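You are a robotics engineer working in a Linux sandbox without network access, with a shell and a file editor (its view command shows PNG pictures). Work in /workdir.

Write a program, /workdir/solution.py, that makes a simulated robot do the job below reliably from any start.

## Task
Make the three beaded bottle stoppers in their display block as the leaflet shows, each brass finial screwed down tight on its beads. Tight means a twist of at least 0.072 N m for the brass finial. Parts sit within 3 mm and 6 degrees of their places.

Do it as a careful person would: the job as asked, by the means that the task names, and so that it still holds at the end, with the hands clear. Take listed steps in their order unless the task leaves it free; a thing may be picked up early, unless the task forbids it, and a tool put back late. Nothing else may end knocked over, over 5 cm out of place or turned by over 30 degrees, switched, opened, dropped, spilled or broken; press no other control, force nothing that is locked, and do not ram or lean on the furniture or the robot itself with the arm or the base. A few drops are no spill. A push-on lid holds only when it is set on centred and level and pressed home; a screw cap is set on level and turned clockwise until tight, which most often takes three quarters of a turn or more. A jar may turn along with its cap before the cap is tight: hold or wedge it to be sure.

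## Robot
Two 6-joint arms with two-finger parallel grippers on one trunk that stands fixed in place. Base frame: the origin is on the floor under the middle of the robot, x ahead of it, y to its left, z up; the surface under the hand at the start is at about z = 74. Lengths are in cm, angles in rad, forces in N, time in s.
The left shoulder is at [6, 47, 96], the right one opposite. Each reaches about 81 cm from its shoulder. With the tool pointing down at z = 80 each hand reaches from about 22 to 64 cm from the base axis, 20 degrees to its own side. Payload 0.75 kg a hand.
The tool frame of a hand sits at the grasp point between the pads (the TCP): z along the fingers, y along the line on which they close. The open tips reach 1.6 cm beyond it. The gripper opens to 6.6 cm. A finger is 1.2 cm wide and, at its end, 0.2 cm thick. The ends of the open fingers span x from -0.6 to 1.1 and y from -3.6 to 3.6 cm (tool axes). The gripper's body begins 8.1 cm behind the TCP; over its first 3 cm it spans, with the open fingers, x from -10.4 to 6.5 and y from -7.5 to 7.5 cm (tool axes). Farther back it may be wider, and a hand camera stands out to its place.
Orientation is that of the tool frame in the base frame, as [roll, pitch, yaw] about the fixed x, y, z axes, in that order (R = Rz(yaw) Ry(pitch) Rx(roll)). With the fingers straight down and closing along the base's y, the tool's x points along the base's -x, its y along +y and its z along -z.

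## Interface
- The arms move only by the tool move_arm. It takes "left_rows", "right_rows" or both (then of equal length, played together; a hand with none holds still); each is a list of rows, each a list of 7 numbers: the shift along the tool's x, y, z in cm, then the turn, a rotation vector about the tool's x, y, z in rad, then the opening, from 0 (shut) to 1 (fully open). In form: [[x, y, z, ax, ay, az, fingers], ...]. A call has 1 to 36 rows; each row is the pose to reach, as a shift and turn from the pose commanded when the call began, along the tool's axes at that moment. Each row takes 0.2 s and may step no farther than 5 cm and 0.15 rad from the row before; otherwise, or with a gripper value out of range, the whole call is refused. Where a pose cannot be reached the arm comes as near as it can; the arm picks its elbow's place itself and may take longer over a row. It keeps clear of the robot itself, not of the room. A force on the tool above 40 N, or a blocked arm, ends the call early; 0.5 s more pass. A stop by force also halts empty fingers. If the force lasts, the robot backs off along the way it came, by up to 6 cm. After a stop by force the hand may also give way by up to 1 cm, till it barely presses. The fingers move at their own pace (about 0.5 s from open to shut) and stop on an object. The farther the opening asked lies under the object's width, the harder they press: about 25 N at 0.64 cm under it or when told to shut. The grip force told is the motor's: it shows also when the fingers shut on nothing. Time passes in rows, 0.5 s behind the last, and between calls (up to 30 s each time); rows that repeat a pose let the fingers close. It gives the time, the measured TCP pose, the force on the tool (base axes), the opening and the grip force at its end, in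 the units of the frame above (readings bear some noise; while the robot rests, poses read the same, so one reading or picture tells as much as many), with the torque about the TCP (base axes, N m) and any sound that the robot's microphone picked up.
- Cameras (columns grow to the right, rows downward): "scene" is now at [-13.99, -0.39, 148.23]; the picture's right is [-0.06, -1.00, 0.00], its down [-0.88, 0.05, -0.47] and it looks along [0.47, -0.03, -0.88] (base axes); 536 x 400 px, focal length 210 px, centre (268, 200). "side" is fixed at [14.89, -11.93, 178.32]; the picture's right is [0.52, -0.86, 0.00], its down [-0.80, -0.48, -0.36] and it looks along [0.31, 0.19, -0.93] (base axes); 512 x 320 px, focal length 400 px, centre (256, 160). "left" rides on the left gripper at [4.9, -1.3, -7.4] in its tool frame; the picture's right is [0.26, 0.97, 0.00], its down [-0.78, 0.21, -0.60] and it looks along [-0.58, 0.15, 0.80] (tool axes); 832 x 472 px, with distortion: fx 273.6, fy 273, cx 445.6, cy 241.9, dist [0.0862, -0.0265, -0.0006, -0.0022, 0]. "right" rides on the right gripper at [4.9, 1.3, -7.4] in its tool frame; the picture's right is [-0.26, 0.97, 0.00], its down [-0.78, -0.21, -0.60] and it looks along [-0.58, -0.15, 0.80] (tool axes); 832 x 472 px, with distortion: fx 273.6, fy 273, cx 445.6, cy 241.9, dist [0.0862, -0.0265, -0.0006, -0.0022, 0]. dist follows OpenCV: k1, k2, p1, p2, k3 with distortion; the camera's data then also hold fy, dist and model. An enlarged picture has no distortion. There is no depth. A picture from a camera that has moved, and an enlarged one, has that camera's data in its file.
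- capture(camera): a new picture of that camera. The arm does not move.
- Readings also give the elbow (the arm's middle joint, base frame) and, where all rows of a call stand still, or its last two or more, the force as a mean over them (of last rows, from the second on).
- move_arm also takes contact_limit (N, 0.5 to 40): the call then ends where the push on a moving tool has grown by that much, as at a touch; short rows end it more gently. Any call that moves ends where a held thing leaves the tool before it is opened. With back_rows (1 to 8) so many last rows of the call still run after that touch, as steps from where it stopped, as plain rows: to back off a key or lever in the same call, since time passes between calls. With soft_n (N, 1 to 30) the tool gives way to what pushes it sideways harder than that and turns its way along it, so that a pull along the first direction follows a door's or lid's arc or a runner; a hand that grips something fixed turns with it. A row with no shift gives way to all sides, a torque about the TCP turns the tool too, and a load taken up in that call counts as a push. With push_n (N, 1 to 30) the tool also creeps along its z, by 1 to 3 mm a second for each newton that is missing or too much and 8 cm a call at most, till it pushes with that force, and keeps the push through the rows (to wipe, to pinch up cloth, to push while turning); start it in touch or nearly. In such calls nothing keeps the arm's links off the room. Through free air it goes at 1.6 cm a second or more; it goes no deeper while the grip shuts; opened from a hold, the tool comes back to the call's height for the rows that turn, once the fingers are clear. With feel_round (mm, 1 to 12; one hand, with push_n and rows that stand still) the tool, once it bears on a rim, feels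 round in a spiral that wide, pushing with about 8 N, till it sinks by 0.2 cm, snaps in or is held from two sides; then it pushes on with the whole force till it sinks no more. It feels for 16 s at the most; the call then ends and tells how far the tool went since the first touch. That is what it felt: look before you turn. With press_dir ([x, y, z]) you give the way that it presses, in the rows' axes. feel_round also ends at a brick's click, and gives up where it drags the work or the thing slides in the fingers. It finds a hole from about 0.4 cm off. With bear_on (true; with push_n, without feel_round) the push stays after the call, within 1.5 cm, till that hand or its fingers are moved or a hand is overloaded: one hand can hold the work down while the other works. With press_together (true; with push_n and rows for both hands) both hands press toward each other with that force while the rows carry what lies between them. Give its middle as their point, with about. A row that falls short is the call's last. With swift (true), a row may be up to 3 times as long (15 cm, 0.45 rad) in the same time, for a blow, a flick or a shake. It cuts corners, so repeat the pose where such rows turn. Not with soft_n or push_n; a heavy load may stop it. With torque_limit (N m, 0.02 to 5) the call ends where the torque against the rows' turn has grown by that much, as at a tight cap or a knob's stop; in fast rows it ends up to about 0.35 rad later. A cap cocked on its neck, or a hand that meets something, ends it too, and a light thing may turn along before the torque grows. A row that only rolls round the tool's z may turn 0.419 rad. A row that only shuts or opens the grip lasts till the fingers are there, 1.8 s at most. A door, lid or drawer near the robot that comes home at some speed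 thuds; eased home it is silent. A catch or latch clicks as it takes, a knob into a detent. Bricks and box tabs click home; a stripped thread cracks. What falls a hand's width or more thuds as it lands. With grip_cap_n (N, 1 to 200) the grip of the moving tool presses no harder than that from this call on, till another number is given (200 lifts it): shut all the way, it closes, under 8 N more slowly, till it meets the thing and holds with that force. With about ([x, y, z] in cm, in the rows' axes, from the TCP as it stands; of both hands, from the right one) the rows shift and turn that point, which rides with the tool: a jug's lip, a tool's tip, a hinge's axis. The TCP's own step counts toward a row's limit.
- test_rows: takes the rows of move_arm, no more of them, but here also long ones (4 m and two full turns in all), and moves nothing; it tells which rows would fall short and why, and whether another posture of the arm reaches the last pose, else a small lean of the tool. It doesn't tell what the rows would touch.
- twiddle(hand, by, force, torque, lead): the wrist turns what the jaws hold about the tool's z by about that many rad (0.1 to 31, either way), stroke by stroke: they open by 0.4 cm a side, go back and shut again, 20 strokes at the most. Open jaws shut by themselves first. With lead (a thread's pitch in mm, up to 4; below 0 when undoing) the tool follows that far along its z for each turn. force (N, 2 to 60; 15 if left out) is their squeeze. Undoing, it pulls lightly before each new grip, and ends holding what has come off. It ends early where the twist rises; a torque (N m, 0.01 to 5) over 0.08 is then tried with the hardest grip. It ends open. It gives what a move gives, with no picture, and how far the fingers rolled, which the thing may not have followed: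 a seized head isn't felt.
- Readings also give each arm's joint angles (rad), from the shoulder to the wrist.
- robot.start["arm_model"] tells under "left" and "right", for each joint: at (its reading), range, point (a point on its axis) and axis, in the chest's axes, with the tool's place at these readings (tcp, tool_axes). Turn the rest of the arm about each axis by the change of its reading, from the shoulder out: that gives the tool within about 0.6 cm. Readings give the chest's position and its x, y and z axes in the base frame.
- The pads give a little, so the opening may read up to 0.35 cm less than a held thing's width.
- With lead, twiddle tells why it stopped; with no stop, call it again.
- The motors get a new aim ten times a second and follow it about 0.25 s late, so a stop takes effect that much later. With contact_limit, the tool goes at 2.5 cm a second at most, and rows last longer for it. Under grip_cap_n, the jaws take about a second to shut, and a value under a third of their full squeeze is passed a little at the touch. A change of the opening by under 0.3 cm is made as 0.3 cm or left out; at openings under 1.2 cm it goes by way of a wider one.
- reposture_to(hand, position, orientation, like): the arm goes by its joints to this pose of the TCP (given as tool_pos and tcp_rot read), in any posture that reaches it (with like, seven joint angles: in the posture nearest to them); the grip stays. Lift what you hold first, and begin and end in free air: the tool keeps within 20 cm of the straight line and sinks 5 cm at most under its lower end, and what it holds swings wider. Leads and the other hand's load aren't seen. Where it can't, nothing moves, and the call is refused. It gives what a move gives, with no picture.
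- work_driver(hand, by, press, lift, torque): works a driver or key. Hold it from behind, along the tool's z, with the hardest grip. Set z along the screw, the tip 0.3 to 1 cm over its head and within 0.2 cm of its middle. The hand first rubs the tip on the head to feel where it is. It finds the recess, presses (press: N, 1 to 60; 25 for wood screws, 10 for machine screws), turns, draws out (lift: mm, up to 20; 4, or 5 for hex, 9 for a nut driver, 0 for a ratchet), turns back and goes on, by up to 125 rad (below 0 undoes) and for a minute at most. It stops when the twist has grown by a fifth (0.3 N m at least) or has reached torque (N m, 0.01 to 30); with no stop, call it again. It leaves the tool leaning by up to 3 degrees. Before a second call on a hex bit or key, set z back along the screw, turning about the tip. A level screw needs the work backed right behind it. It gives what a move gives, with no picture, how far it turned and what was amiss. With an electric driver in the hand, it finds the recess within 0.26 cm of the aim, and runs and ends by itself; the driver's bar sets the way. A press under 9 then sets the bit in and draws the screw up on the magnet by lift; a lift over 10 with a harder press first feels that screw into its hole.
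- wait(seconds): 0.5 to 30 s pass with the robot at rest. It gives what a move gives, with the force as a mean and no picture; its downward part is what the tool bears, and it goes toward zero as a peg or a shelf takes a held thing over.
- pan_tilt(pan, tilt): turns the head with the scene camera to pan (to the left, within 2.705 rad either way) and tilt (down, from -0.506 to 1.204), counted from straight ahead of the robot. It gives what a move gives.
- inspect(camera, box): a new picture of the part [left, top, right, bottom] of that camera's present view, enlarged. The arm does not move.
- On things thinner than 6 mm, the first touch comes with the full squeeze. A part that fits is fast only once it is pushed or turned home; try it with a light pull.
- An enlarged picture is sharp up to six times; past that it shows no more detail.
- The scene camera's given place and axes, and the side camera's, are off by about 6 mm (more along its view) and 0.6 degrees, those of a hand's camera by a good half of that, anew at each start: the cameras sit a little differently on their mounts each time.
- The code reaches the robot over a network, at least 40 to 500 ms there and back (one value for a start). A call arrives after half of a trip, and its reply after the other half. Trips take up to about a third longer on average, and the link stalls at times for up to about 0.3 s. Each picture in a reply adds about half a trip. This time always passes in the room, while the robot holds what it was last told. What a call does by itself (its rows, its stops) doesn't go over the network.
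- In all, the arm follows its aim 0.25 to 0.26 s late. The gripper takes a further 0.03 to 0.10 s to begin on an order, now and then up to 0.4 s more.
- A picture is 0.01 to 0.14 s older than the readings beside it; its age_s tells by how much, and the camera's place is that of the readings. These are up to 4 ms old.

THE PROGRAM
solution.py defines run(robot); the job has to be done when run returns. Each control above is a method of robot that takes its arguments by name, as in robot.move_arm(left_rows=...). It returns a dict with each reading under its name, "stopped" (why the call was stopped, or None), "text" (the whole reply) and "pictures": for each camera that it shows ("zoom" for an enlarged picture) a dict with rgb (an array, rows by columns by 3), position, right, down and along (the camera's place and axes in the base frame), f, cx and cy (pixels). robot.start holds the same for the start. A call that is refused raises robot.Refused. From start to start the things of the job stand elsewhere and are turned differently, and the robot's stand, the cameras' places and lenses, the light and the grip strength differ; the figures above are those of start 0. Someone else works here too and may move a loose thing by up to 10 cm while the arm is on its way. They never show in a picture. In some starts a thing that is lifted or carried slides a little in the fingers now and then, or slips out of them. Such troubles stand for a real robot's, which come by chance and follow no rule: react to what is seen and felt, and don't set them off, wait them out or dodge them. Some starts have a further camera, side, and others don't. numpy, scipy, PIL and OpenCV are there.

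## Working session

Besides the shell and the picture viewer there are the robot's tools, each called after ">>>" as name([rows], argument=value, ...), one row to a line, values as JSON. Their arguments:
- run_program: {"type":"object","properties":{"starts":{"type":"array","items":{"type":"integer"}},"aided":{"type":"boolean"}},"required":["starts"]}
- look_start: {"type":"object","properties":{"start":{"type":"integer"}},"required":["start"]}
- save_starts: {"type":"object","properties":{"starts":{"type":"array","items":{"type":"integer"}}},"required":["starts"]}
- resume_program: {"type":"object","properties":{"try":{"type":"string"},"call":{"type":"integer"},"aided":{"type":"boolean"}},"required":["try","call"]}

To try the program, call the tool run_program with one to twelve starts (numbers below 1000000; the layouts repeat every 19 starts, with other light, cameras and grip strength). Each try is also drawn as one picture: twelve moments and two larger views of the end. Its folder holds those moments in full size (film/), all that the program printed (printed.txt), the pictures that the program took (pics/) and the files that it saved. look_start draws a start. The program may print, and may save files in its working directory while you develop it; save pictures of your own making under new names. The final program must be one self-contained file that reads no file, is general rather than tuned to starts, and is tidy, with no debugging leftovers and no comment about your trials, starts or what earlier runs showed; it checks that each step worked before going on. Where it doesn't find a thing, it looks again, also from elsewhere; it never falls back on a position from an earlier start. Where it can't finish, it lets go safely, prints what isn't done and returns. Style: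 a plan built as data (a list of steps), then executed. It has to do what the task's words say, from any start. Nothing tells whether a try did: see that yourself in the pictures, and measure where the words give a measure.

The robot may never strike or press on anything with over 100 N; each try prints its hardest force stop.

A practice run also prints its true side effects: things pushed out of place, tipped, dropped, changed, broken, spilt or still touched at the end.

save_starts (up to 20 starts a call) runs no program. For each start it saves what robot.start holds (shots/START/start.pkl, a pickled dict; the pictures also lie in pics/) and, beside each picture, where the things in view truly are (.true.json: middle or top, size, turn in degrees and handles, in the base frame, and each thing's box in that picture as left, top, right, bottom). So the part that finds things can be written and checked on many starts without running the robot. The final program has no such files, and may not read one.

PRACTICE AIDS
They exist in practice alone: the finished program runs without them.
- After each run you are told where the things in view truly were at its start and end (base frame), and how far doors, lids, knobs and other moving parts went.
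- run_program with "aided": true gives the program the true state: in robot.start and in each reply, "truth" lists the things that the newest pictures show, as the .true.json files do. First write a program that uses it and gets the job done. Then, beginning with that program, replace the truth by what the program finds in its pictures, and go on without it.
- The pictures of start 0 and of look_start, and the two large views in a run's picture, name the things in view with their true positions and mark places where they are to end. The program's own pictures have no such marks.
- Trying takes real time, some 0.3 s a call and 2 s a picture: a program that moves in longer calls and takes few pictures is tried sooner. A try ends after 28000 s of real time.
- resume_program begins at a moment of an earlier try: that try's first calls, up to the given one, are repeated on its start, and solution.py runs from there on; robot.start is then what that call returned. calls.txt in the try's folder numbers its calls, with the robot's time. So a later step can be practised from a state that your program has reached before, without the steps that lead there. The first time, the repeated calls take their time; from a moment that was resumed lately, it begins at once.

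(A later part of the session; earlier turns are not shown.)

```bash
cd /workdir/src; cat d_fit.py e_room.py f_cell.py
```

```text
# ------------------------------------------------------------- model fitting

BEARINGS = 8


def spread(turn, shift, axes=np.eye(3)):
    """How far a pose may be off: turns about and shifts along those axes, one column for each."""
    return np.kron(np.eye(2), axes) * np.r_[np.ones(3) * turn, np.ones(3) * shift]


def moved(pivot, step):
    """The motion that turns about the pivot and shifts it."""
    return Pose(pivot).nudged(step) @ Pose(-pivot)


def flow(view, points, pivot, modes):
    """How the points' pixels move with each mode."""
    motion = np.cross(modes[:3].T[:, None], points - pivot) + modes[3:].T[:, None]
    return (view.project(points + 0.01 * motion) - view.project(points)) * 100


class Patch:
    """The edges in a part of a picture, at a scale where the given length spans about a pixel."""

    def __init__(self, view, centre, radius, grain, screens):
        self.view, scale = view, view.scale_at(centre)
        self.screens = [thing for thing in view.screens + screens if hidden(centre[None], view.pose, [thing], radius)[0]]
        self.zoom = min(1.5, 1 / (grain * scale))
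        self.corner = np.clip(view.project(centre) - 1.5 * radius * scale, 0, view.size - 8).astype(int)
        end = np.clip(view.project(centre) + 1.5 * radius * scale, self.corner + 8, view.size).astype(int)
        image = np.sqrt(view.rgb[self.corner[1]:end[1], self.corner[0]:end[0]] + np.float32(10))
        image = cv2.resize(image, None, fx=self.zoom, fy=self.zoom,
                           interpolation=cv2.INTER_AREA if self.zoom < 1 else cv2.INTER_CUBIC)
        image = cv2.GaussianBlur(image, (0, 0), 0.6 * max(1, self.zoom))
        self.slopes = np.concatenate([cv2.Scharr(image, -1, *way, scale=1 / 32) for way in ((1, 0), (0, 1))], axis=2)
        self.faint = 0.05 + 1.5 * np.percentile(norm(self.slopes), 25)
        self.maps = {}

    def local(self, pixels):
        return (pixels - self.corner + 0.5) * self.zoom - 0.5

    def crests(self, pixels, normals, reach):
        """Along each normal: offsets, and the strength of the edges that cross it there."""
        offsets = np.arange(-reach - 1, reach + 1.1, 0.5)
        spots = (self.local(pixels)[:, None] + offsets[:, None] * normals[:, None]).astype(np.float32)
        slopes = np.stack([cv2.remap(np.ascontiguousarray(half), spots, None, cv2.INTER_LINEAR)
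                           for half in np.split(self.slopes, 2, axis=2)], -1)
        across = norm(np.einsum("nscj,nj->nsc", slopes, normals))
        along = norm(np.einsum("nscj,nj->nsc", slopes, normals[:, ::-1] * [1, -1]))
        before, here, after = across[:, :-2], across[:, 1:-1], across[:, 2:]
        crest = (here > before) & (here >= after)
        fine = np.where(crest, (after - before) / np.maximum(4 * here - 2 * before - 2 * after, 1e-6), 0)
        strength = np.maximum(here - along[:, 1:-1], 0) ** 2 * crest
        return offsets[1:-1] + 0.5 * fine, strength / (strength + self.faint ** 2)

    def nearness(self, reach):
        """For each bearing of a normal: how near each pixel lies to a strong edge of that bearing."""
        if reach not in self.maps:
            rows, columns = np.indices(self.slopes.shape[:2], np.float32)
            maps = []
            for bearing in np.arange(BEARINGS) * np.pi / BEARINGS:
                c, s = np.float32([np.cos(bearing), np.sin(bearing)])
                across = norm(c * self.slopes[..., :3] + s * self.slopes[..., 3:])
                along = norm(s * self.slopes[..., :3] - c * self.slopes[..., 3:])
                beside = [cv2.remap(across, columns + way * c, rows + way * s, cv2.INTER_LINEAR) for way in (-1, 1)]
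                strength = np.maximum(across - 1.5 * along, 0) ** 2 * (across >= np.maximum(*beside))
                strength /= strength + np.float32(2 * self.faint) ** 2
                grown = cv2.dilate(strength, cv2.getStructuringElement(cv2.MORPH_ELLIPSE, (2 * reach + 1,) * 2))
                maps.append(cv2.GaussianBlur(grown, (0, 0), 0.7 * reach))
            self.maps[reach] = np.array(maps)
        return self.maps[reach]


@dataclass
class Fit:
    motion: Pose
    score: float


def search(things, pivot, modes, patches, rounds=((2, 1200), (2, 400), (1, 400), (1, 300))):
    """A random search over the modes for the state in which the things' outlines meet most edges."""
    random, count = np.random.default_rng(0), modes.shape[1]
    state, root = np.zeros(count), 1.2 * np.eye(count)
    for reach, tries in rounds:
        motion, steps = moved(pivot, modes @ state), random.normal(size=(tries, count)) @ root
        steps[0] = 0
        scores, total = np.zeros(tries), 1
        for patch in patches:
            points, pixels, normals = outline([(shape, motion @ pose) for shape, pose in things], patch.view, patch.screens, 60)
            flows = flow(patch.view, points, motion.place(pivot), modes) * patch.zoom
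            maps = patch.nearness(reach)
            spots = np.rint(patch.local(pixels) + np.tensordot(steps, flows, 1)).astype(int)
            spots = np.clip(spots, 0, np.array(maps.shape[:0:-1]) - 1)
            bearings = np.rint(heading_of(normals.T) / np.pi * BEARINGS).astype(int) % BEARINGS
            scores += maps[bearings, spots[..., 1], spots[..., 0]].sum(1)
            total += len(points)
        best = np.argsort(0.004 * norm(state + steps) ** 2 - scores / total)[:16]
        scatter = steps[best] - steps[best[0]]
        state, root = state + steps[best[0]], np.linalg.cholesky(scatter.T @ scatter / 24 + 1e-3 * np.eye(count)).T
    return state, scores[best[0]] / total


def polish(things, pivot, modes, patches, state, reaches):
    """Least squares on the edges next to the outlines. Gives the state and the share of outline that is met."""
    for reach in reaches:
        motion = moved(pivot, modes @ state)
        normal, pull, met, total = np.eye(len(state)), -state, 0.0, 10.0
        for patch in patches:
            points, pixels, normals = outline([(shape, motion @ pose) for shape, pose in things], patch.view, patch.screens)
            if len(points):
                offsets, strength = patch.crests(pixels, normals, np.ceil(2 * reach))
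                weights = strength * np.exp(-0.5 * (offsets / reach) ** 2)
                rows, best = np.arange(len(points)), weights.argmax(1)
                weight, miss = weights[rows, best], offsets[rows, best]
                rates = np.einsum("mnj,nj->nm", flow(patch.view, points, motion.place(pivot), modes), normals) * patch.zoom
                normal += rates.T * weight @ rates / reach ** 2
                pull += rates.T * weight @ miss / reach ** 2
                met, total = met + weight.sum(), total + len(points)
        state = state + np.linalg.solve(normal, pull)
    return state, met / total


class Looker:
    """Fits models to the pictures of one place."""

    def __init__(self, views, centre, radius, screens=(), grains=(0.1, 0.04)):
        self.views = [view for view in views if view.pose.local(centre)[2] > 3]
        self.coarse, self.fine = ([Patch(view, centre, radius, grain, list(screens)) for view in self.views]
                                  for grain in grains)

    def glance(self, shape, pose, slack):
        """Roughly how well the shape fits when it is only shifted."""
        modes = spread(0, slack)[:, 3:5]
        return search([(shape, pose)], pose.p, modes, self.coarse, ((1, 600),))[1]

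    def fit(self, things, pivot, modes):
        """The better of the fits next to the given place and next to the result of a search."""
        modes, found = modes[:, norm(modes.T) > 0], []
        for state in (np.zeros(modes.shape[1]), search(things, pivot, modes, self.coarse)[0]):
            state, _ = polish(things, pivot, modes, self.coarse, state, (1.5, 1.0))
            found.append(polish(things, pivot, modes, self.fine, state, (2.0, 1.4, 1.0, 1.0)))
        state, score = max(found, key=lambda one: one[1] - 0.01 * one[0] @ one[0])
        return Fit(moved(pivot, modes @ state), score)


# ---------------------------------------------------------------- collisions

def finger_balls():
    """Balls (x, y, z, radius) that fill the finger on the tool's +y side."""
    balls = []
    for z in (1.48, 1.1, 0.7, 0.2, -0.5, -1.4, -2.5, -3.8, -5.2, -6.8):
        share = min((1.6 - z) / 6.3, 1)
        radius = 0.1 + 1.35 * share
        balls += [(x, radius, z, radius)
                  for x in np.linspace(-0.3 - 2.9 * share + radius, 0.7 + 2.3 * share - radius, 4)]
    return np.array(balls)


FINGER_BALLS = finger_balls()
HAND_BALLS = np.array([(x, y, -9.0, 1.9) for x in (-1.2, 1.2) for y in np.linspace(-6.4, 6.4, 7)]
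                      + [(x, y, z, 1.7) for x, z in ((5.2, -8.4), (3.4, -9.6)) for y in (-1.3, 1.3)]
                      + [(x, y, z, 2.5) for x, z in ((-4.5, -12.5), (-7.4, -12.0), (-9.7, -11.9)) for y in (-1.5, 1.5)]
                      + [(0, 0, z, 4.2) for z in (-13, -16.5, -20)])


class Obstacles:
    """Things as prisms with rounded sides, and the balls of an arm that stands by."""

    def __init__(self, things, balls):
        prisms = [(pose.place(body.middle), pose.R, body.half - [body.rounding, body.rounding, 0], body.rounding,
                   shape.padding) for shape, pose in things for body in shape.bodies]
        prisms += [(ball[:3], np.eye(3), np.zeros(3), 0, ball[3] + 1.5) for ball in balls]
        self.middles, self.axes, self.halves, self.roundings, self.paddings = map(np.array, zip(*prisms))
        self.halves = np.maximum(self.halves, 0)

    def distances(self, points, which=slice(None)):
        over = abs((points - self.middles[which, None]) @ self.axes[which]) - self.halves[which, None]
        beside = (np.hypot(np.maximum(over[..., 0], 0), np.maximum(over[..., 1], 0))
                  + np.minimum(np.maximum(over[..., 0], over[..., 1]), 0) - self.roundings[which, None])
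        return (np.hypot(np.maximum(beside, 0), np.maximum(over[..., 2], 0))
                + np.minimum(np.maximum(beside, over[..., 2]), 0) - self.paddings[which, None])

    def gaps(self, balls, enough=2.5):
        """The free room round each of these balls, up to enough."""
        anchors = balls[::12, :3]
        spans = norm(balls[:, None, :3] - anchors)
        near = self.distances(anchors).min(1) < np.max(spans.min(1) + balls[:, 3]) + enough
        return np.minimum(self.distances(balls[:, :3], near).min(0, initial=np.inf) - balls[:, 3], enough)


# ---------------------------------------------------------------------- arms

class Arm:
    """An arm and its hand, driven in true joint angles."""

    STRIDE = np.array([3.0, 0.11, 0.16])

    def __init__(self, robot, hand, readings):
        self.robot, self.hand, self.readings = robot, hand, readings
        self.side = 1 if hand == "left" else -1
        self.kinematics = Kinematics(robot.start["arm_model"][hand], np.array(robot.start["chest position"]))
        self.lens = View(robot.start["pictures"][hand], hand)
        self.mount = self.told.inverse() @ self.lens.told
        self.aimed, self.target, self.width = self.told, self.joints, FULL_OPEN
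        self.trim, self.load, self.shunned = np.zeros(6), None, []

    def reading(self, name):
        return self.readings[f"{self.hand}_{name}"]

    @property
    def told(self):
        return Pose(np.array(self.reading("tool_pos")), Rotation.from_euler("xyz", self.reading("tcp_rot")).as_matrix())

    @property
    def read_joints(self):
        """The joint readings, made finer by those of the tool."""
        rough = self.kinematics.joints_of(self.reading("joint angles"))
        fine = self.kinematics.solve(self.told, rough, -1.0)
        return rough if fine is None or norm(fine - rough) > 0.2 else fine

    @property
    def joints(self):
        return self.read_joints + self.kinematics.bend(self.read_joints)

    @property
    def pose(self):
        return self.kinematics.tool(self.joints)

    @property
    def opening(self):
        return self.reading("opening")

    def call(self, name, **arguments):
        try:
            reply = getattr(self.robot, name)(**arguments)
        except self.robot.Refused as refusal:
            raise Trouble(f"{name} was refused: {refusal}") from None
        self.readings.update({key: value for key, value in reply.items() if key != "pictures"})
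        return reply

    def balls(self, q, opening, load=None):
        """Balls that hold the arm at these joint angles, with a part (shape, pose in the hand) if given."""
        elbow, wrist, tool = self.kinematics.links(q)
        finger = FINGER_BALLS + [0, opening / 2, 0, 0]
        hand = [finger, finger * [1, -1, 1, 1], HAND_BALLS]
        if load:
            hand.append(np.c_[load[1].place(load[0].balls[:, :3]), load[0].balls[:, 3]])
        hand = np.concatenate(hand)
        links = np.r_[np.linspace(wrist, elbow, 7)[1:], np.linspace(elbow, self.kinematics.shoulder, 5)[1:]]
        return np.r_[np.c_[tool.place(hand[:, :3]), hand[:, 3]], np.c_[links, np.full(len(links), 4.5)]]

    def solve(self, pose, near=None):
        q = self.kinematics.solve(pose, self.target if near is None else near, 0.0)
        if q is None:
            raise Trouble(f"the {self.hand} hand can't reach {pose.p.round(1)}")
        return q

    def sweep(self, start, end):
        """Joint angles along a straight line in the joints, a row apart."""
        dense = np.linspace(start, end, 25)
        tools = self.kinematics.tool(dense)
        turns = norm(np.diff(tools.R, axis=0).reshape(-1, 9)) / np.sqrt(2)
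        steps = np.c_[norm(np.diff(tools.p, axis=0)), turns, abs(np.diff(dense, axis=0)).max(1)]
        rows = np.r_[0, np.cumsum((steps / self.STRIDE).max(1) + 1e-9)]
        marks = np.linspace(0, rows[-1], int(rows[-1]) + 2)[1:]
        return [start + (end - start) * share for share in np.interp(marks, rows, np.linspace(0, 1, 25))]

    def trace(self, poses):
        """Joint angles that follow these poses from the present target on."""
        path = [self.target]
        for pose in poses:
            q = self.solve(self.kinematics.eased(pose), path[-1])
            if abs(q - path[-1]).max() > 1.2:
                raise Trouble(f"the {self.hand} wrist would flip")
            path.append(q)
        return path[1:]

    def follow(self, path, free=True):
        """Play joint angles as rows. In free air, what is left of the way teaches the trim."""
        last, aims = self.read_joints, []
        for q in path:
            q = self.kinematics.reading_for(q)
            aims.append(self.kinematics.tool(q + self.kinematics.lead(q, q - last) + self.trim))
            last = q
        self.play(aims + aims[-1:])
        self.target = path[-1]
        if free and abs(last - self.read_joints).max() < 0.1:
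            self.trim = np.clip(self.trim + 0.35 * (last - self.read_joints), -0.04, 0.04)

    def play(self, aims):
        poses = [self.aimed]
        for pose in aims:
            gap = poses[-1].gap_to(pose)
            count = int(max(norm(gap[:3]) / 0.145, norm(gap[3:]) / 4.8)) + 1
            poses += [poses[-1].toward(pose, (n + 1) / count) for n in range(count)]
        for first in range(1, len(poses), 20):
            batch = poses[first:first + 20]
            rows = [np.r_[self.aimed.local(pose.p), spin_of(self.aimed.R.T @ pose.R), self.width / FULL_OPEN].tolist()
                    for pose in batch]
            reply = self.call("move_arm", **{f"{self.hand}_rows": rows})
            self.aimed = batch[-1]
            if reply["stopped"] or "out of reach" in reply["text"]:
                self.aimed, self.target = self.told, self.joints
                with suppress(Trouble):
                    self.reposture(self.joints)
                kind = Trouble if reply["stopped"] else Stranded
                raise kind(f"the {self.hand} arm stopped: {reply['stopped'] or 'out of reach'}")

    def reposture(self, q):
        """Let the robot go to these joint angles by itself, which also sets its aim afresh."""
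        reading = self.kinematics.reading_for(q)
        pose, like = self.kinematics.tool(reading), np.insert(reading * self.kinematics.signs, 2, 0)
        stopped = self.call("reposture_to", hand=self.hand, position=pose.p.tolist(), like=like.tolist(),
                            orientation=Rotation.from_matrix(pose.R).as_euler("xyz").tolist())["stopped"]
        self.aimed, self.target = (self.told, self.joints) if stopped else (pose, q)

    def line(self, *stations, pace=1.0, free=True):
        """Go straight through these poses, so many cm a row."""
        poses = [self.kinematics.tool(self.target)]
        for station in stations:
            gap = poses[-1].gap_to(station)
            count = int(max(norm(gap[:3]) / 0.1, norm(gap[3:]) / pace)) + 1
            poses += [poses[-1].toward(station, (n + 1) / count) for n in range(count)]
        self.follow(self.trace(poses[1:]), free)

    def settle(self, pose, point=np.zeros(3), tries=3):
        """Go on until the readings put that point of the tool where the pose has it, or nearly."""
        for _ in range(tries):
            if norm((self.pose.place(point) - pose.place(point)) * [1, 1, 0.7]) < 0.11:
                return
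            self.line(pose)
        if norm(self.pose.place(point) - pose.place(point)) > 0.7:
            self.shunned.append(self.target)
            raise Trouble(f"the {self.hand} hand does not get to its place")

    def grip(self, width):
        self.width = min(width, FULL_OPEN)
        self.play([self.aimed])

    def camera_at(self, q):
        reading = self.kinematics.reading_for(q)
        return self.kinematics.true_camera(reading, self.kinematics.tool(reading) @ self.mount)

    def look(self, points=None):
        """A picture from the hand's camera, enlarged to the given points."""
        if points is None:
            view = View(self.call("capture", camera=self.hand)["pictures"][self.hand], self.hand)
        else:
            self.lens.pose, size = self.camera_at(self.joints), self.lens.size
            pixels = self.lens.project(points)
            half = size * np.clip(np.max(np.ptp(pixels, axis=0) / size), 1 / 6, 1) / 2
            middle = np.clip((pixels.min(0) + pixels.max(0)) / 2, half, size - half)
            box = np.rint(np.r_[middle - half, middle + half]).astype(int).tolist()
            view = View(self.call("inspect", camera=self.hand, box=box)["pictures"]["zoom"], self.hand)
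        view.joints = self.read_joints
        view.pose = self.kinematics.true_camera(view.joints, view.told)
        view.fingers = fingers_of(view.pose.inverse() @ self.pose, self.opening)
        return view


# ---------------------------------------------------------------- work place

TRAVEL_GAP = 2.0
PARKING = np.array([32, 41, 103])
EASY_JOINTS = np.array([0, 0, 1.4, 0, 1.5, 0])
TRUNK = Shape("trunk", [Body(corners_of((-20, 2), (-20, 20), (0, 160)), 999)], padding=0)
DECK = Shape("deck", [Body(corners_of((-20, 18.5), (-61, 61), (0, 82.6)), 999)], padding=1.3)
UNEXPLORED = Shape("unexplored", [Body(corners_of((0, 99), (-99, 99), (0, 83)), 999)])


@dataclass(eq=False)
class Part:
    shape: Shape
    colour: str
    pose: Pose = None
    hole: int = None
    last_seen: np.ndarray = None

    def __str__(self):
        return f"{self.colour} {self.shape.name}"

    def lose(self):
        if self.pose is not None:
            self.last_seen, self.pose, self.hole = self.pose.p, None, None


class Cell:
    """Both arms and what is known of the table, with the ways between its things."""

    def __init__(self, robot, parts):
        readings = {key: value for key, value in robot.start.items() if key != "pictures"}
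        self.arms = [Arm(robot, hand, readings) for hand in HANDS]
        self.parts, self.block, self.board, self.leaflet = parts, None, None, None
        self.fixtures = [(UNEXPLORED, Pose(np.zeros(3)))]
        self.table = Pose(np.array([60, 0, TABLE_HEIGHT]))

    def other(self, arm):
        return self.arms[arm is self.arms[0]]

    def ground(self, places):
        """Height of the surface at these places."""
        height = self.table.p[2]
        for shape, pose in ((BOARD, self.board), (BLOCK, self.block)):
            offsets = (np.asarray(places)[..., :2] - pose.p[:2]) @ pose.R[:2, :2]
            height = np.where(np.all(abs(offsets) < shape.bodies[0].half[:2] + 0.3, axis=-1), pose.p[2], height)
        return height

    def things(self, without=()):
        known = [(TABLE, self.table), (BOARD, self.board), (BLOCK, self.block), (LEAFLET, self.leaflet)]
        known += [(part.shape, part.pose) for part in self.parts if part not in without]
        return [(shape, pose) for shape, pose in known if pose is not None] + self.fixtures

    def screens(self, without=()):
        """The things that can hide a part from a camera."""
        return [(shape, pose) for shape, pose in self.things(without) if shape not in (TABLE, BOARD, LEAFLET, REST)]

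    def seat(self, shape, hole):
        return self.block.place(HOLES[hole] + shape.seat * UP)

    def stack(self, hole):
        """The parts in a hole, from the bottom up."""
        return sorted((part for part in self.parts if part.hole == hole), key=lambda part: part.shape.seat)

    def mouth(self, hole, shape):
        """Where a part meets its hole or its rod."""
        return self.block.place(HOLES[hole] + (shape is not STEM) * (STEM.seat + STEM.top) * UP)

    def laid(self, shape, pose):
        """How a part comes to rest that is let go just over the board."""
        return shape.standing(pose.p, rested(shape, pose, 0.45).R, self.board.p[2])

    def obstacles(self, arm, without=(), parked=False, extra=()):
        """All that this arm must keep off, with the other arm where it is or where it parks."""
        other = self.other(arm)
        balls = other.balls(self.parking(other) if parked else other.target, FULL_OPEN)
        robot = [(shape, Pose(np.zeros(3))) for shape in (TRUNK, DECK)]
        return Obstacles(self.things(without) + robot + list(extra), balls[4::2])

    def station(self, arm, x, y, z, heading, lean):
        """Joint angles for a place that is given for the left hand, in cm and degrees."""
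        pose = Pose(np.array([x, arm.side * y, z], float), aim(arm.side * heading * DEG, lean * DEG))
        return arm.solve(pose, EASY_JOINTS)

    def parking(self, arm):
        """Joint angles at which a hand waits out of the way, with the block in view in front of its fingers."""
        place = PARKING * [1, arm.side, 1]
        line = (self.table if self.block is None else self.block).p + 5 * UP - place
        return arm.solve(Pose(place, aim(heading_of(line), angle_between(line, -UP) - 10 * DEG)), EASY_JOINTS)

    def route(self, arm, goal, opening):
        """The shortest of some sweeps to the goal that stay clear, directly or over higher places.

        Near an end that is in a tight place the gap may be small, but it should grow with the distance.
        """
        obstacles, kinematics = self.obstacles(arm), arm.kinematics

        def gap(q):
            return obstacles.gaps(arm.balls(q, opening, arm.load)).min()

        def exits(q):
            tool = kinematics.tool(q)
            shifts = [4 * UP, 8 * UP, 14 * UP, -2.5 * tool.axis, 5 * UP - 2.5 * tool.axis]
            ways = [kinematics.solve(tool.shifted(shift), q) for shift in shifts]
            ways += [q - [0, angle, 0, 0, 0, 0] for angle in (0.12, 0.25, 0.45)]
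            return [q] + [way for way in ways if way is not None and abs(way - q).max() < 1]

        def clear(i, j, growth):
            if (i, j, growth) not in known:
                path = np.array([stops[i]] + arm.sweep(stops[i], stops[j]))
                known[i, j, growth] = all(
                    gap(q) >= min(TRAVEL_GAP, *(free - 0.1 + growth * norm(kinematics.tool(q).p - place) for place, free in ends))
                    for q in np.r_[path[1:], (path[1:] + path[:-1]) / 2])
            return known[i, j, growth]

        ends, known = [(kinematics.tool(q).p, gap(q)) for q in (arm.target, goal)], {}
        outs, ins = exits(arm.target), exits(goal)
        stops = outs + ins + [self.parking(arm)]
        ways = [list(dict.fromkeys([0, i, *home, j, len(outs)])) for home in ([], [len(stops) - 1])
                for i in range(len(outs)) for j in range(len(outs), len(outs) + len(ins))]
        ways = sorted(([*zip(way, way[1:])] for way in ways), key=lambda legs: sum(norm(stops[i] - stops[j]) + 0.1 for i, j in legs))
        for growth, legs in itertools.product((0.15, 0.05, 0.0), ways):
            if all(clear(i, j, growth) for i, j in legs):
                return [q for i, j in legs for q in arm.sweep(stops[i], stops[j])]
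        raise Trouble(f"no clear way for the {arm.hand} arm")

    def travel(self, arm, goal, width=None):
        """Go to the goal once the other arm is parked. The jaws take the given width on the way."""
        self.park(self.other(arm))
        self.go(arm, goal, arm.width if width is None else width)

    def go(self, arm, goal, width):
        """A wrist may stall or flip as it passes its straight posture. The way is then planned anew from there."""
        for _ in range(3):
            path = self.route(arm, goal, max(arm.opening, width))
            arm.width = width
            with suppress(Stranded):
                arm.follow(path)
                if abs(arm.joints - goal).max() < 0.5:
                    return
            arm.target = arm.joints
        arm.shunned.append(goal)
        arm.reposture(goal)

    def park(self, arm):
        home = self.parking(arm)
        if abs(arm.target - home).max() > 0.1:
            self.go(arm, home, FULL_OPEN)

    def draw_back(self):
        """Open the hands that are at work and draw them back along their fingers."""
        for arm in self.arms:
            if self.obstacles(arm).gaps(arm.balls(arm.joints, arm.opening)).min() < 1.0:
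                arm.load = None
                arm.grip(max(arm.opening + 0.8, arm.width))
                arm.line(arm.pose.shifted(-3.0 * arm.pose.axis))
```

```bash
cd /workdir/src; cat g_sight.py h_planner.py j_plan.py
```

```text
# ------------------------------------------------------------ finding things

COLOURS = {"blue": (0.17, 0.26, 0.57), "brass": (0.46, 0.38, 0.16), "pink": (0.42, 0.24, 0.34),
           "purple": (0.30, 0.20, 0.50), "teal": (0.14, 0.425, 0.43), "white": (0.325, 0.34, 0.34),
           "yellow": (0.44, 0.41, 0.14)}
MESH = 0.25
GRID = np.stack(np.meshgrid(np.arange(18, 74, MESH), np.arange(-70, 74, MESH), indexing="ij"), -1)


def plan_view(views, heights, screens=()):
    """The views laid onto a surface over the grid: its colours, and their contrast to their surroundings."""
    surface = np.dstack([GRID, np.broadcast_to(heights, GRID.shape[:2])])
    rough = surface[2::4, 2::4]
    points, colours, contrast, total = rough.reshape(-1, 3), 0, 0, 1e-3
    for view in views:
        back = view.pose.p - points
        weight = np.clip((55 - norm(back)) / 30, 0, 1) * np.clip((unit(back)[:, 2] - 0.35) / 0.4, 0, 1)
        weight *= view.shows(points, 4) & ~hidden(points, view.pose, view.screens + list(screens), 0.25)
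        weight = cv2.erode(weight.reshape(rough.shape[:2]).astype(np.float32), np.ones((3, 3)))
        weight = cv2.resize(weight, GRID.shape[1::-1])[..., None]
        image = cv2.remap(cv2.GaussianBlur(view.rgb, (0, 0), 0.8), view.project(surface).astype(np.float32),
                          None, cv2.INTER_LINEAR)
        contrast += weight * np.log((image + 15.0) / (cv2.medianBlur(image, 25) + 15.0))
        colours, total = colours + weight * image, total + weight
    return colours / total, contrast / (total + 0.3)


def box_sum(plan, depth, width):
    return cv2.boxFilter(plan, -1, (int(width / MESH) | 1, int(depth / MESH) | 1), normalize=False,
                         borderType=cv2.BORDER_CONSTANT)


def peaks(plan, count, spacing):
    """Grid indices of a plan's highest peaks."""
    tops = np.argwhere((plan > 0) & (plan == cv2.dilate(plan, np.ones((2 * int(spacing / MESH) + 1,) * 2))))
    return sorted(map(tuple, tops), key=lambda at: -plan[at])[:count]


def slid(plan, heading, distance):
    return np.roll(plan, np.rint(level(heading)[:2] * distance / MESH).astype(int), (0, 1))


def standing_out(plan, blur, distance):
    """How much each place differs from those at a distance, in the direction in which it differs least."""
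    soft = np.atleast_3d(cv2.GaussianBlur(plan, (0, 0), blur / MESH))
    return np.min([norm(soft - (slid(soft, heading, distance) + slid(soft, heading, -distance)) / 2)
                   for heading in np.arange(8) * np.pi / 8], axis=0)


def best_views(views, place, screens, count):
    clear = [view for view in views
             if view.shows(place, 15) and not hidden(place[None], view.pose, view.screens + screens, 0.4)[0]]
    return sorted(clear, key=lambda view: norm(view.pose.p - place))[:count]


def colour_misses(views, place):
    """How far the colour at a place lies from each of the parts' colours, which glare may wash out."""
    rings = lathe([(0.3, 0), (0.5, 0), (0.65, 0)], 12)[:, :2]
    samples = np.concatenate([view.sample(view.project(place) + rings * view.scale_at(place)) for view in views])
    samples = samples[samples.max(1) <= max(235, np.percentile(samples.max(1), 25))]
    tint = np.median(samples / samples.sum(1, keepdims=True), axis=0) - COLOURS["white"]
    pure = np.array(list(COLOURS.values())) - COLOURS["white"]
    strengths = np.clip(unit(pure) @ tint, 0.09, 1.2 * norm(pure))
    return dict(zip(COLOURS, norm(tint - strengths[:, None] * unit(pure))))


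def colours_at(views, place):
    misses = colour_misses(views, place)
    return [name for name, miss in misses.items() if miss < min(0.08, min(misses.values()) + 0.04)]


def rested(shape, pose, within):
    """The pose stood up or laid level if it is within that angle of it, and with its y axis level."""
    axes = pose.R @ about(0, np.pi) if shape.reversible and pose.axis[2] < 0 else pose.R
    tilt = angle_between(axes[:, 2], UP)
    square = np.round(tilt / (np.pi / 2)) * np.pi / 2
    tilt = square if abs(tilt - square) < within and shape is not STEM else tilt
    heading = heading_of(axes[:, 2]) if 0 < tilt < np.pi else heading_of(axes[:, 0]) * (shape in (CUBE, STEM))
    return Pose(pose.p, about(2, heading) @ about(1, tilt))


def find_bore(view, pose, before):
    """A cube's pose with its z through the face that shows the bore.

    If none shows it, it is in a face that is turned away, most likely along the axis that it had before.
    """
    def mark(axes):
        facing = axes[:, 2] @ unit(view.pose.p - pose.p)
        if abs(facing) < 0.3:
            return 0.45 + 0.02 * abs(axes[:, 2] @ before)
        face = Pose(pose.p + CUBE.top * np.sign(facing) * axes[:, 2], axes)
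        inner, outer = (np.log(view.sample(view.project(face.place(lathe([(radius, 0) for radius in radii])))) + 15)
                        for radii in ((0.08, 0.16, 0.24), (0.55, 0.65)))
        return np.percentile(norm(inner - np.median(outer, axis=0)), 70)

    return rested(CUBE, Pose(pose.p, max((np.roll(pose.R, turn, axis=1) for turn in range(3)), key=mark)), 0.15)


def recognise(looker, shape, guesses, slack, tries):
    """Score and pose of the best fit of a resting shape, from the likeliest of the guesses.

    Most things stand. A stem may have tipped up over the board's edge.
    """
    def standing(pose):
        return pose.axis[2] > 0.9

    guesses, fits = sorted(guesses, key=lambda guess: -looker.glance(shape, guess, slack)), []
    for guess in list(filter(standing, guesses))[:2] + list(itertools.filterfalse(standing, guesses))[:tries]:
        tilt = 0.1 if shape in (ROUND, STEM) and not standing(guess) else 0.02
        fit = looker.fit([(shape, guess)], guess.p, spread([tilt, tilt, 0.15], [slack, slack, 0.15]))
        pose = rested(shape, fit.motion @ guess, 0.15)
        doubt = 0.08 * (shape is not STEM and not standing(guess)) + 0.5 * max(abs(pose.p[2] - guess.p[2]) - 0.3, 0)
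        fits.append((fit.score - doubt, pose))
    score, pose = max(fits, key=lambda fit: fit[0])
    if shape is STEM and score < 0.45:
        collar = pose.place(STEM.hold * UP)
        for guess in (moved(collar, np.r_[-tip * pose.R[:, 1], 0, 0, 0]) @ pose for tip in (15 * DEG, 30 * DEG)):
            fit = looker.fit([(shape, guess)], collar, spread(0.12, [0.7, 0.7, 0.2]))
            fits.append((fit.score - 0.03, rested(shape, fit.motion @ guess, 0)))
    return max(fits, key=lambda fit: fit[0])


def find_large(views, shape, guesses, modes):
    """The pose of the block, the board or the leaflet that fits best."""
    fits = [(0, None)]
    for guess in guesses:
        middle = guess.place(shape.bodies[0].middle)
        looker = Looker(best_views(views, middle, [], 8), middle, shape.radius, grains=(0.4, 0.1))
        fit = looker.fit([(shape, guess)], middle, modes)
        fits.append((fit.score, fit.motion @ guess))
    score, pose = max(fits, key=lambda fit: fit[0])
    note(shape.name, [round(s, 2) for s, p in fits])  #DEV
    if score < 0.35:
        raise Trouble(f"the {shape.name} is not to be seen")
    return pose


def find_block(views):
    colours, _ = plan_view(views, TABLE_HEIGHT + 5.4)
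    wood = np.clip(np.log((colours[..., 0] + 5) / (colours[..., 1] + 5)), 0, 0.3)
    tops = peaks(2 * box_sum(wood, 6.3, 22) - box_sum(wood, 10, 26), 3, 5)
    guesses = [Pose(np.r_[GRID[at], TABLE_HEIGHT + 5.4]) for at in tops]
    return find_large(views, BLOCK, guesses, spread([0, 0, 0.05], [1.2, 0.8, 0.3]))


def find_board(views, height):
    _, contrast = plan_view(views, height)
    rim = np.clip(contrast[..., 0] - contrast[..., 2], 0, 0.1)
    tops = peaks(box_sum(rim, 32.5, 80.5) - box_sum(rim, 30.5, 78.5), 2, 5)
    guesses = [Pose(np.r_[GRID[at], height]) for at in tops]
    return find_large(views, BOARD, guesses, spread([0, 0, 0.02], [0.8, 0.8, 0]))


def find_leaflet(views, points, block, table):
    """The leaflet is the plane of features that rises behind the block."""
    points = points[(points[:, 2] > table + 4) & (abs(points[:, 0] - block.p[0] - 26) < 19)]
    terms, kept = np.c_[np.ones(len(points)), points[:, 1], points[:, 2] - table], np.ones(len(points), bool)
    for tolerance in (8, 4, 2, 1, 0.5):
        foot, skew, slope = plane = np.linalg.lstsq(terms[kept], points[kept, 0], rcond=None)[0]
        kept = abs(terms @ plane - points[:, 0]) < tolerance
    if kept.sum() < 20:
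        raise Trouble("the leaflet is not to be seen")
    card = Pose(np.array([foot, 0, table]), about(2, -np.arctan(skew)) @ about(1, np.arctan(slope / np.hypot(1, skew))))
    middle = np.percentile(card.local(points[kept])[:, 1], [1, 99]).mean()
    return find_large(views, LEAFLET, [card @ Pose(middle * EY)], spread(0, [0.1, 2.0, 0.3], card.R))


def read_leaflet(views, leaflet, parts):
    """For each hole, the beads that the leaflet draws in it, from the bottom up."""
    rows = []
    for shape, height in ((CUBE, 12.25), (ROUND, 15.5), (BARREL, 18.9)):
        beads = [part for part in parts if part.shape is shape]
        spots = leaflet.place([(0, y, height) for y in (13.55, 4.45, -4.7)])
        misses = [colour_misses(best_views(views, spot, [], 9), spot) for spot in spots]
        note(shape.name, [{k: round(m[k], 2) for k in [b.colour for b in beads]} for m in misses])  #DEV
        rows.append([beads[k] for k in linear_sum_assignment([[m[b.colour] for b in beads] for m in misses])[1]])
    return list(zip(*rows))


def free_ground(cell):
    """Where on the grid an unseen part could lie: near the board, where nothing known stands."""
    spots = np.dstack([GRID, cell.ground(GRID) + 0.9])
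    free = np.all(abs(cell.board.local(spots)[..., :2] - [3, 0]) < [23, 54], axis=-1)
    free &= (cell.leaflet.local(spots)[..., 0] < -1) | (abs(cell.leaflet.local(spots)[..., 1]) > 24)
    free[free] = Obstacles(cell.screens(), []).distances(spots[free]).min(0) > 0.5
    return free & np.all([norm(spots - hole) > 1.8 for hole in cell.block.place(HOLES)], axis=0)


def find_stems(cell, views, contrast):
    """Give the stems of unknown place the places of long, busy patches that fit their shape."""
    busy = cv2.GaussianBlur(np.minimum(standing_out(contrast.mean(2, keepdims=True), 0.25, 1.25), 0.15), (0, 0), 0.6 / MESH)
    bars = np.array([np.min([slid(busy, heading, step) for step in (-2.4, -1.2, 0, 1.2, 2.4)], axis=0)
                     for heading in np.arange(12) * np.pi / 12])
    bars *= np.where(cell.ground(GRID) == cell.board.p[2], 1, 0.5)
    missing = [part for part in cell.parts if part.shape is STEM and part.pose is None]
    for _ in range(len(missing) + 8):
        tops = peaks(bars.max(0) * free_ground(cell), 1, 1) if missing else []
        for row, column in tops:
            place, screens = np.r_[GRID[row, column], cell.ground(GRID[row, column]) + 1.35], cell.screens()
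            looker = Looker(best_views(views, place, screens, 4), place, 8, screens, grains=(0.2, 0.07))
            along = level(bars[:, row, column].argmax() * np.pi / 12)
            guesses = [Pose(place + axes[:, 2] * ahead, axes) for axes in STEM.attitudes
                       if abs(axes[:, 2] @ along) > 0.92 for ahead in (1, 2.5)]
            score, pose = recognise(looker, STEM, guesses, 0.6, 3)
            note("stem?", place, round(score, 2), pose.p, pose.axis)  #DEV
            bars[:, norm(GRID - place[:2]) < 1.5] = 0
            if score > 0.35 and Obstacles(screens, []).distances(pose.place(STEM.balls[:, :3])).min() > -0.1:
                missing.pop().pose = pose


def find_small(cell, views, contrast):
    """Give the beads and finials of unknown place the places of spots that fit their colour and shape."""
    missing = [part for part in cell.parts if part.shape is not STEM and part.pose is None]
    kinds, screens = {(part.shape, part.colour) for part in cell.parts if part.shape is not STEM}, cell.screens()
    light = contrast.mean(2, keepdims=True)
    shadeless = np.dstack([1.5 * (contrast - light), np.maximum(light, 0.3 * light)])
    plan, sightings = standing_out(shadeless, 0.5, 2.0) * free_ground(cell), []
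    for at in peaks(plan, len(missing) + 6 if missing else 0, 1.5):
        place = np.r_[GRID[at], cell.ground(GRID[at]) + 0.9]
        near = best_views(views, place, screens, 4)
        colours = colours_at(near, place) if near else []
        if any(part.colour in colours for part in missing):
            looker, grounds = Looker(near, place, 2.2, screens), set(cell.ground(place + lathe([(0.8, 0)], 4)))
            fits = {shape: recognise(looker, shape, [shape.standing(place, axes, ground) for ground in grounds
                                                     for axes in shape.attitudes], 0.35, 2)
                    for shape in {shape for shape, colour in kinds if colour in colours}}
            best = max(score for score, _ in fits.values())
            sightings.append({(shape, colour): (score + 0.3 * min(plan[at], 0.4) - 2 * miss, pose)
                              for shape, (score, pose) in fits.items() if score > max(0.3, best - 0.1)
                              for colour, miss in colour_misses(near, pose.p).items() if colour in colours})
            note("spot?", place, round(plan[at], 2), colours, {s.name: round(float(f[0]), 2) for s, f in fits.items()})  #DEV
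    offers = [[sighting.get((part.shape, part.colour), (0, None)) for sighting in sightings] for part in missing]
    if sightings:
        for i, j in zip(*linear_sum_assignment([[-score for score, _ in row] for row in offers])):
            missing[i].pose = offers[i][j][1]


def find_parts(cell, views):
    _, contrast = plan_view(views, cell.ground(GRID) + 0.9, [(BLOCK, cell.block)])
    find_stems(cell, views, contrast)
    find_small(cell, views, contrast)


# ------------------------------------------------------------ planning grips

LEANS = np.arange(-35, 51, 5) * DEG
HEADINGS = np.arange(-180, 180, 15) * DEG
STAND_OFF, LIFT, JAW_PLAY = 3.5, 3.0, 1.3
HOVER = 1.2


def hand_at(shape, pose, axes):
    """Where a tool with these axes holds a part at that pose."""
    return Pose(pose.place(shape.hold * UP) - axes @ [0.22, 0, shape.depth], axes)


def release_of(shape):
    """Height over its seat at which a part is let go."""
    return {STEM: 0.55, FINIAL: 0.45}.get(shape, 0.25)


@dataclass
class Reach:
    """A hand with a part between its jaws. Its joints are those at the part, drawn back, and lifted.

    A snug reach, for a part in a tight place, holds it with the very tips and opens the jaws less.
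    """
    arm: Arm
    lean: float
    tool: Pose
    part: Pose
    lift: float = LIFT
    cost: float = 0.0
    final: bool = False
    seats: bool = False
    snug: bool = False
    joints: list = None

    @property
    def grip(self):
        return self.tool.inverse() @ self.part

    def opening(self, shape):
        return shape.width + JAW_PLAY - 0.4 * self.snug

    def is_near(self):
        """Whether the arm stands about where this reach begins."""
        return abs(self.joints[1] - self.arm.target).max() < 0.22

    def solve(self):
        """Whether the arm can do it. Stretched and twisted postures add to the cost, as do those that have failed."""
        kinematics = self.arm.kinematics
        poses = [self.tool, self.tool.shifted(-STAND_OFF * self.tool.axis), self.tool.raised(self.lift)]
        spare, self.joints = min(map(kinematics.spare, poses)), []
        for pose in poses if spare > 0.4 else []:
            q = kinematics.solve(pose, self.joints[0] if self.joints else EASY_JOINTS)
            if q is not None and abs(q[4]) > 0.2 and all(abs(q - other).max() < 0.8 for other in self.joints):
                self.joints.append(q)
        if len(self.joints) < 3:
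            return False
        roll, bend, twist = abs(self.joints[0][3:])
        self.cost += (0.25 * max(2.5 - spare, 0) + max(1.3 - spare, 0) + 0.08 * (roll + twist) + max(0.5 - bend, 0)
                      + 0.4 * abs(self.lean - 30 * DEG))
        self.cost += sum(4 * max(1 - abs(q - self.joints).max(1).min() / 0.7, 0) for q in self.arm.shunned)
        return True


def room_for(obstacles, arm, q, opening):
    """The arm's free room at these joints. The fingers may all but touch, the rest keeps off."""
    gaps = obstacles.gaps(arm.balls(q, opening))
    return min(gaps[:2 * len(FINGER_BALLS)].min() + 0.1, gaps[2 * len(FINGER_BALLS):].min() - 0.5)


class Planner:
    """Finds the cheapest row of picks and puts that brings a part to a hole, or just out of the way.

    Parts are put down in between to change hands, to turn them or to tip them over. A lying bead is
    stood up first if that can be done, since only then is its bore sure.
    """

    def __init__(self, cell, part, hole, whim=0.0, extra=()):
        self.cell, self.part, self.shape, self.hole, self.whim = cell, part, part.shape, hole, whim
        self.obstacles = {arm: cell.obstacles(arm, [part], True, extra) for arm in cell.arms}
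        self.spots = self.free_spots()

    def free_spots(self):
        places = self.cell.board.place(corners_of(np.arange(self.shape.radius - 14.3, -3, 1.5), np.arange(-33, 34, 1.5), (0,)))
        rooms = Obstacles(self.cell.screens([self.part]) + self.cell.fixtures, []).distances(places + UP).min(0)
        places = places[rooms > self.shape.radius + 2.5]
        wishes = np.array([(34, y) for y in (0, -12, 12, -26, 26)])
        return places[np.unique(norm(places[:, None, :2] - wishes).argmin(0))] if len(places) else []

    def picks(self, pose, snug=False):
        turned = abs(pose.axis[2]) > 0.99 and self.shape is not CUBE
        turns = HEADINGS if turned else HEADINGS[::12 if self.shape is STEM else 6]
        for arm, turn, lean in itertools.product(self.cell.arms, turns, LEANS):
            tool = hand_at(self.shape, pose, aim(heading_of(pose.R[:, 1]) - np.pi / 2 + turn, lean))
            tool = tool.raised(snug * (1.45 - self.shape.depth))
            endwise = abs(tool.R[:, 1] @ pose.axis) > 0.3
            yield Reach(arm, lean, tool, pose, cost=0.4 * endwise + 2.5 * snug, snug=snug)

    def seat_headings(self):
        """A cube goes on square to one of the collar's flats."""
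        if self.shape is not CUBE:
            return HEADINGS
        return HEADINGS[::2] + heading_of(self.cell.stack(self.hole)[0].pose.R[:, 0]) % (30 * DEG)

    def puts(self, pick):
        shape, arm, grip = self.shape, pick.arm, pick.grip
        tips = np.array([-70, 70] if pick.part.axis[2] < -0.5 else [0]) * DEG
        leans = {lean: 0 for lean in pick.lean + tips if LEANS[0] <= lean <= LEANS[-1]}
        for end in [grip, grip @ Pose(np.zeros(3), about(0, np.pi))][:1 + shape.reversible]:
            lean = np.arctan2(-end.axis[0], -end.axis[2])
            if abs(end.axis[1]) > 0.1 or not -36 * DEG < lean < 76 * DEG:
                continue
            if shape is not STEM and lean < 73 * DEG:
                leans[min(lean, LEANS[-1])] = 1.5 * max(lean - LEANS[-1], 0)
            if self.hole is not None and (shape is not FINIAL or 0 < lean < 45 * DEG):
                place = self.cell.seat(shape, self.hole) + release_of(shape) * UP
                lift = self.cell.mouth(self.hole, shape)[2] + HOVER - shape.bottom - place[2]
                doubt = 6.0 * (shape is not STEM and pick.part.axis[2] < 0.9)
                for seat in (Pose(place, aim(heading, lean) @ end.R) for heading in self.seat_headings()):
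                    yield Reach(arm, lean, seat @ end.inverse(), seat, lift, doubt, final=True, seats=True)
        for (lean, risk), spot, heading in itertools.product(leans.items(), self.spots, HEADINGS):
            rest = shape.standing(spot, aim(heading, lean) @ grip.R, spot[2] + 0.1)
            yield Reach(arm, lean, rest @ grip.inverse(), rest, cost=1.5 + risk, final=self.hole is None)

    def crowding(self, reach, picking):
        """The cost of tight room and of a poor view, or None where the arm would hit something."""
        arm, opening = reach.arm, reach.opening(self.shape)
        at, back, lifted = reach.joints
        ways = [at, (at + back) / 2, back, lifted, at + (lifted - at) * 0.8 / reach.lift]
        rooms = [room_for(self.obstacles[arm], arm, q, opening) for q in ways]
        unseen = picking and hidden(reach.part.p[None], arm.camera_at(back), self.cell.screens([self.part]), 0.2)[0]
        if min(rooms) < -0.4 * reach.snug or unseen:
            return None
        return 1.2 * max(0.8 - min(rooms[1:]), 0) + 3 * reach.snug * max(0.3 - rooms[0], 0)

    def can_pick(self):
        return any(self.crowding(reach, True) is not None for reach in filter(Reach.solve, self.picks(self.part.pose)))

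    def outcome(self, way):
        """What a way leads to: a grip in a hand, or a pose on the board."""
        last = way[-1]
        if len(way) % 2:
            return last.arm, round(last.lean, 2), tuple(last.grip.axis.round(1))
        pose = rested(self.shape, last.part, 0.45)
        return tuple(pose.p[:2].round()), tuple(pose.R.round(1).ravel())

    def next_reaches(self, way):
        if len(way) % 2:
            return self.puts(way[-1])
        if not way:
            return itertools.chain(self.picks(self.part.pose), self.picks(self.part.pose, snug=True))
        return self.picks(self.cell.laid(self.shape, way[-1].part))

    def best(self, begun=()):
        """Cost and reaches of the cheapest way. Room is only measured for the reaches that come up."""
        queue, order, seen = [(0.0, 0, list(begun), True)], itertools.count(1), set()
        while queue:
            cost, _, way, measured = heapq.heappop(queue)
            if way and not way[-1].final and self.outcome(way) in seen:
                continue
            if not measured:
                extra = self.crowding(way[-1], len(way) % 2)
                if extra is not None:
                    heapq.heappush(queue, (cost + extra, next(order), way, True))
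            elif way and way[-1].final:
                return cost, way
            elif len(way) < 8:
                seen.add(self.outcome(way) if way else None)
                for reach in filter(Reach.solve, self.next_reaches(way)):
                    extra = 0.0 if not way and reach.is_near() else 0.3 + self.whim * np.random.random()
                    heapq.heappush(queue, (cost + reach.cost + extra, next(order), way + [reach], False))
        return np.inf, None


# ------------------------------------------------------------------ the plan

HOLE_NAMES = ("left", "middle", "right")
BEADS = {CUBE: ("teal", "purple", "pink"), ROUND: ("white", "yellow", "blue"), BARREL: ("pink", "teal", "white")}


@dataclass
class Step:
    """An action of the job, with the hole that it serves and the parts that it may use."""
    action: str
    hole: int = None
    parts: tuple = ()

    def __str__(self):
        words = [self.action.replace("_", " ")] + [f"the {part}" for part in self.parts[:1]]
        return " ".join(words + ([] if self.hole is None else [f"({HOLE_NAMES[self.hole]} stopper)"]))


def make_plan(parts, design):
    """The middle stopper comes first, as the outer ones would stand in its way."""
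    stems, finials = ([part for part in parts if part.shape is shape] for shape in (STEM, FINIAL))
    plan = [Step("make_room")]
    for hole in (1, 0, 2):
        plan.append(Step("put_on", hole, tuple(stems)))
        plan += [Step("put_on", hole, (bead,)) for bead in design[hole]]
        plan += [Step("put_on", hole, tuple(finials)), Step("screw_down", hole, tuple(finials))]
    return plan + [Step("stand_clear")]


class Job:
    """The actions of the plan, and what to do when one of them goes wrong."""

    def __init__(self, robot):
        parts = [Part(shape, colour) for shape, colours in BEADS.items() for colour in colours]
        parts += [Part(shape, colour) for shape, colour in 3 * [(STEM, "steel"), (FINIAL, "brass")]]
        self.cell = Cell(robot, parts)
        self.scout = Scout(self.cell)
        self.fitter = Fitter(self.cell, self.scout)
        self.turner = Turner(self.cell, self.scout, self.fitter.widths)
        self.design = None

    def do(self, step, attempts=6):
        """Whether the step got done."""
        for attempt in range(attempts):
            try:
                getattr(self, step.action)(step, attempt)
                return True
            except MISHAPS as trouble:
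                print(f"{step}: {trouble}")
                note("TROUBLE", step, trouble, "" if isinstance(trouble, Trouble) else _tb.format_exc())  #DEV
                self.recover(trouble)
        return False

    def recover(self, trouble):
        """Get the hands empty and clear of the work."""
        with suppress(*MISHAPS):
            self.fitter.empty_hand()
            self.cell.draw_back()
            if isinstance(trouble, Astray):
                self.scout.recount()

    def look_round(self, step, attempt):
        for arm in self.cell.arms:
            arm.reposture(arm.joints)
        self.design = self.scout.survey(attempt > 0)

    def make_room(self, step, attempt):
        """Move the parts to free spots that the stoppers would cut off."""
        stoppers = [(shape, Pose(self.cell.seat(shape, hole))) for shape in (STEM, CUBE, ROUND, BARREL, FINIAL) for hole in range(3)]
        for part in self.cell.parts:
            if part.pose is None:
                self.scout.search(part)
            if not Planner(self.cell, part, None, extra=stoppers).can_pick():
                self.fitter.carry(part, None, 0.3 * attempt)

    def put_on(self, step, attempt):
        """Put on whichever of the step's parts is easiest to bring there."""
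        loose = [part for part in step.parts if part.hole is None]
        if any(self.scout.has_fallen_home(part, step.hole) for part in loose if part.pose is None):
            return
        if all(part.pose is None for part in loose):
            self.scout.search(loose[0])
        loose = [part for part in loose if part.pose is not None]
        part = min(loose, key=lambda part: len(loose) > 1 and Planner(self.cell, part, step.hole).best()[0])
        self.fitter.carry(part, step.hole, 0.3 * attempt)

    def screw_down(self, step, attempt):
        if self.cell.stack(step.hole)[-1].shape is not FINIAL:
            self.put_on(step, attempt)
        self.turner.come_to(step.hole)
        self.turner.screw_down()
        self.turner.face_front()
        self.turner.leave()

    def stand_clear(self, step, attempt):
        for arm in self.cell.arms:
            self.cell.park(arm)


def run(robot):
    job = Job(robot)
    if not job.do(Step("look_round"), attempts=3):
        print("Not done: no stopper is made, as the things could not be found.")
        return
    undone = []
    for step in make_plan(job.cell.parts, job.design):
        given_up = step.hole is not None and any(other.hole == step.hole for other in undone)
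        if given_up or not job.do(step):
            undone.append(step)
    for step in undone:
        print(f"Not done: {step}.")
```

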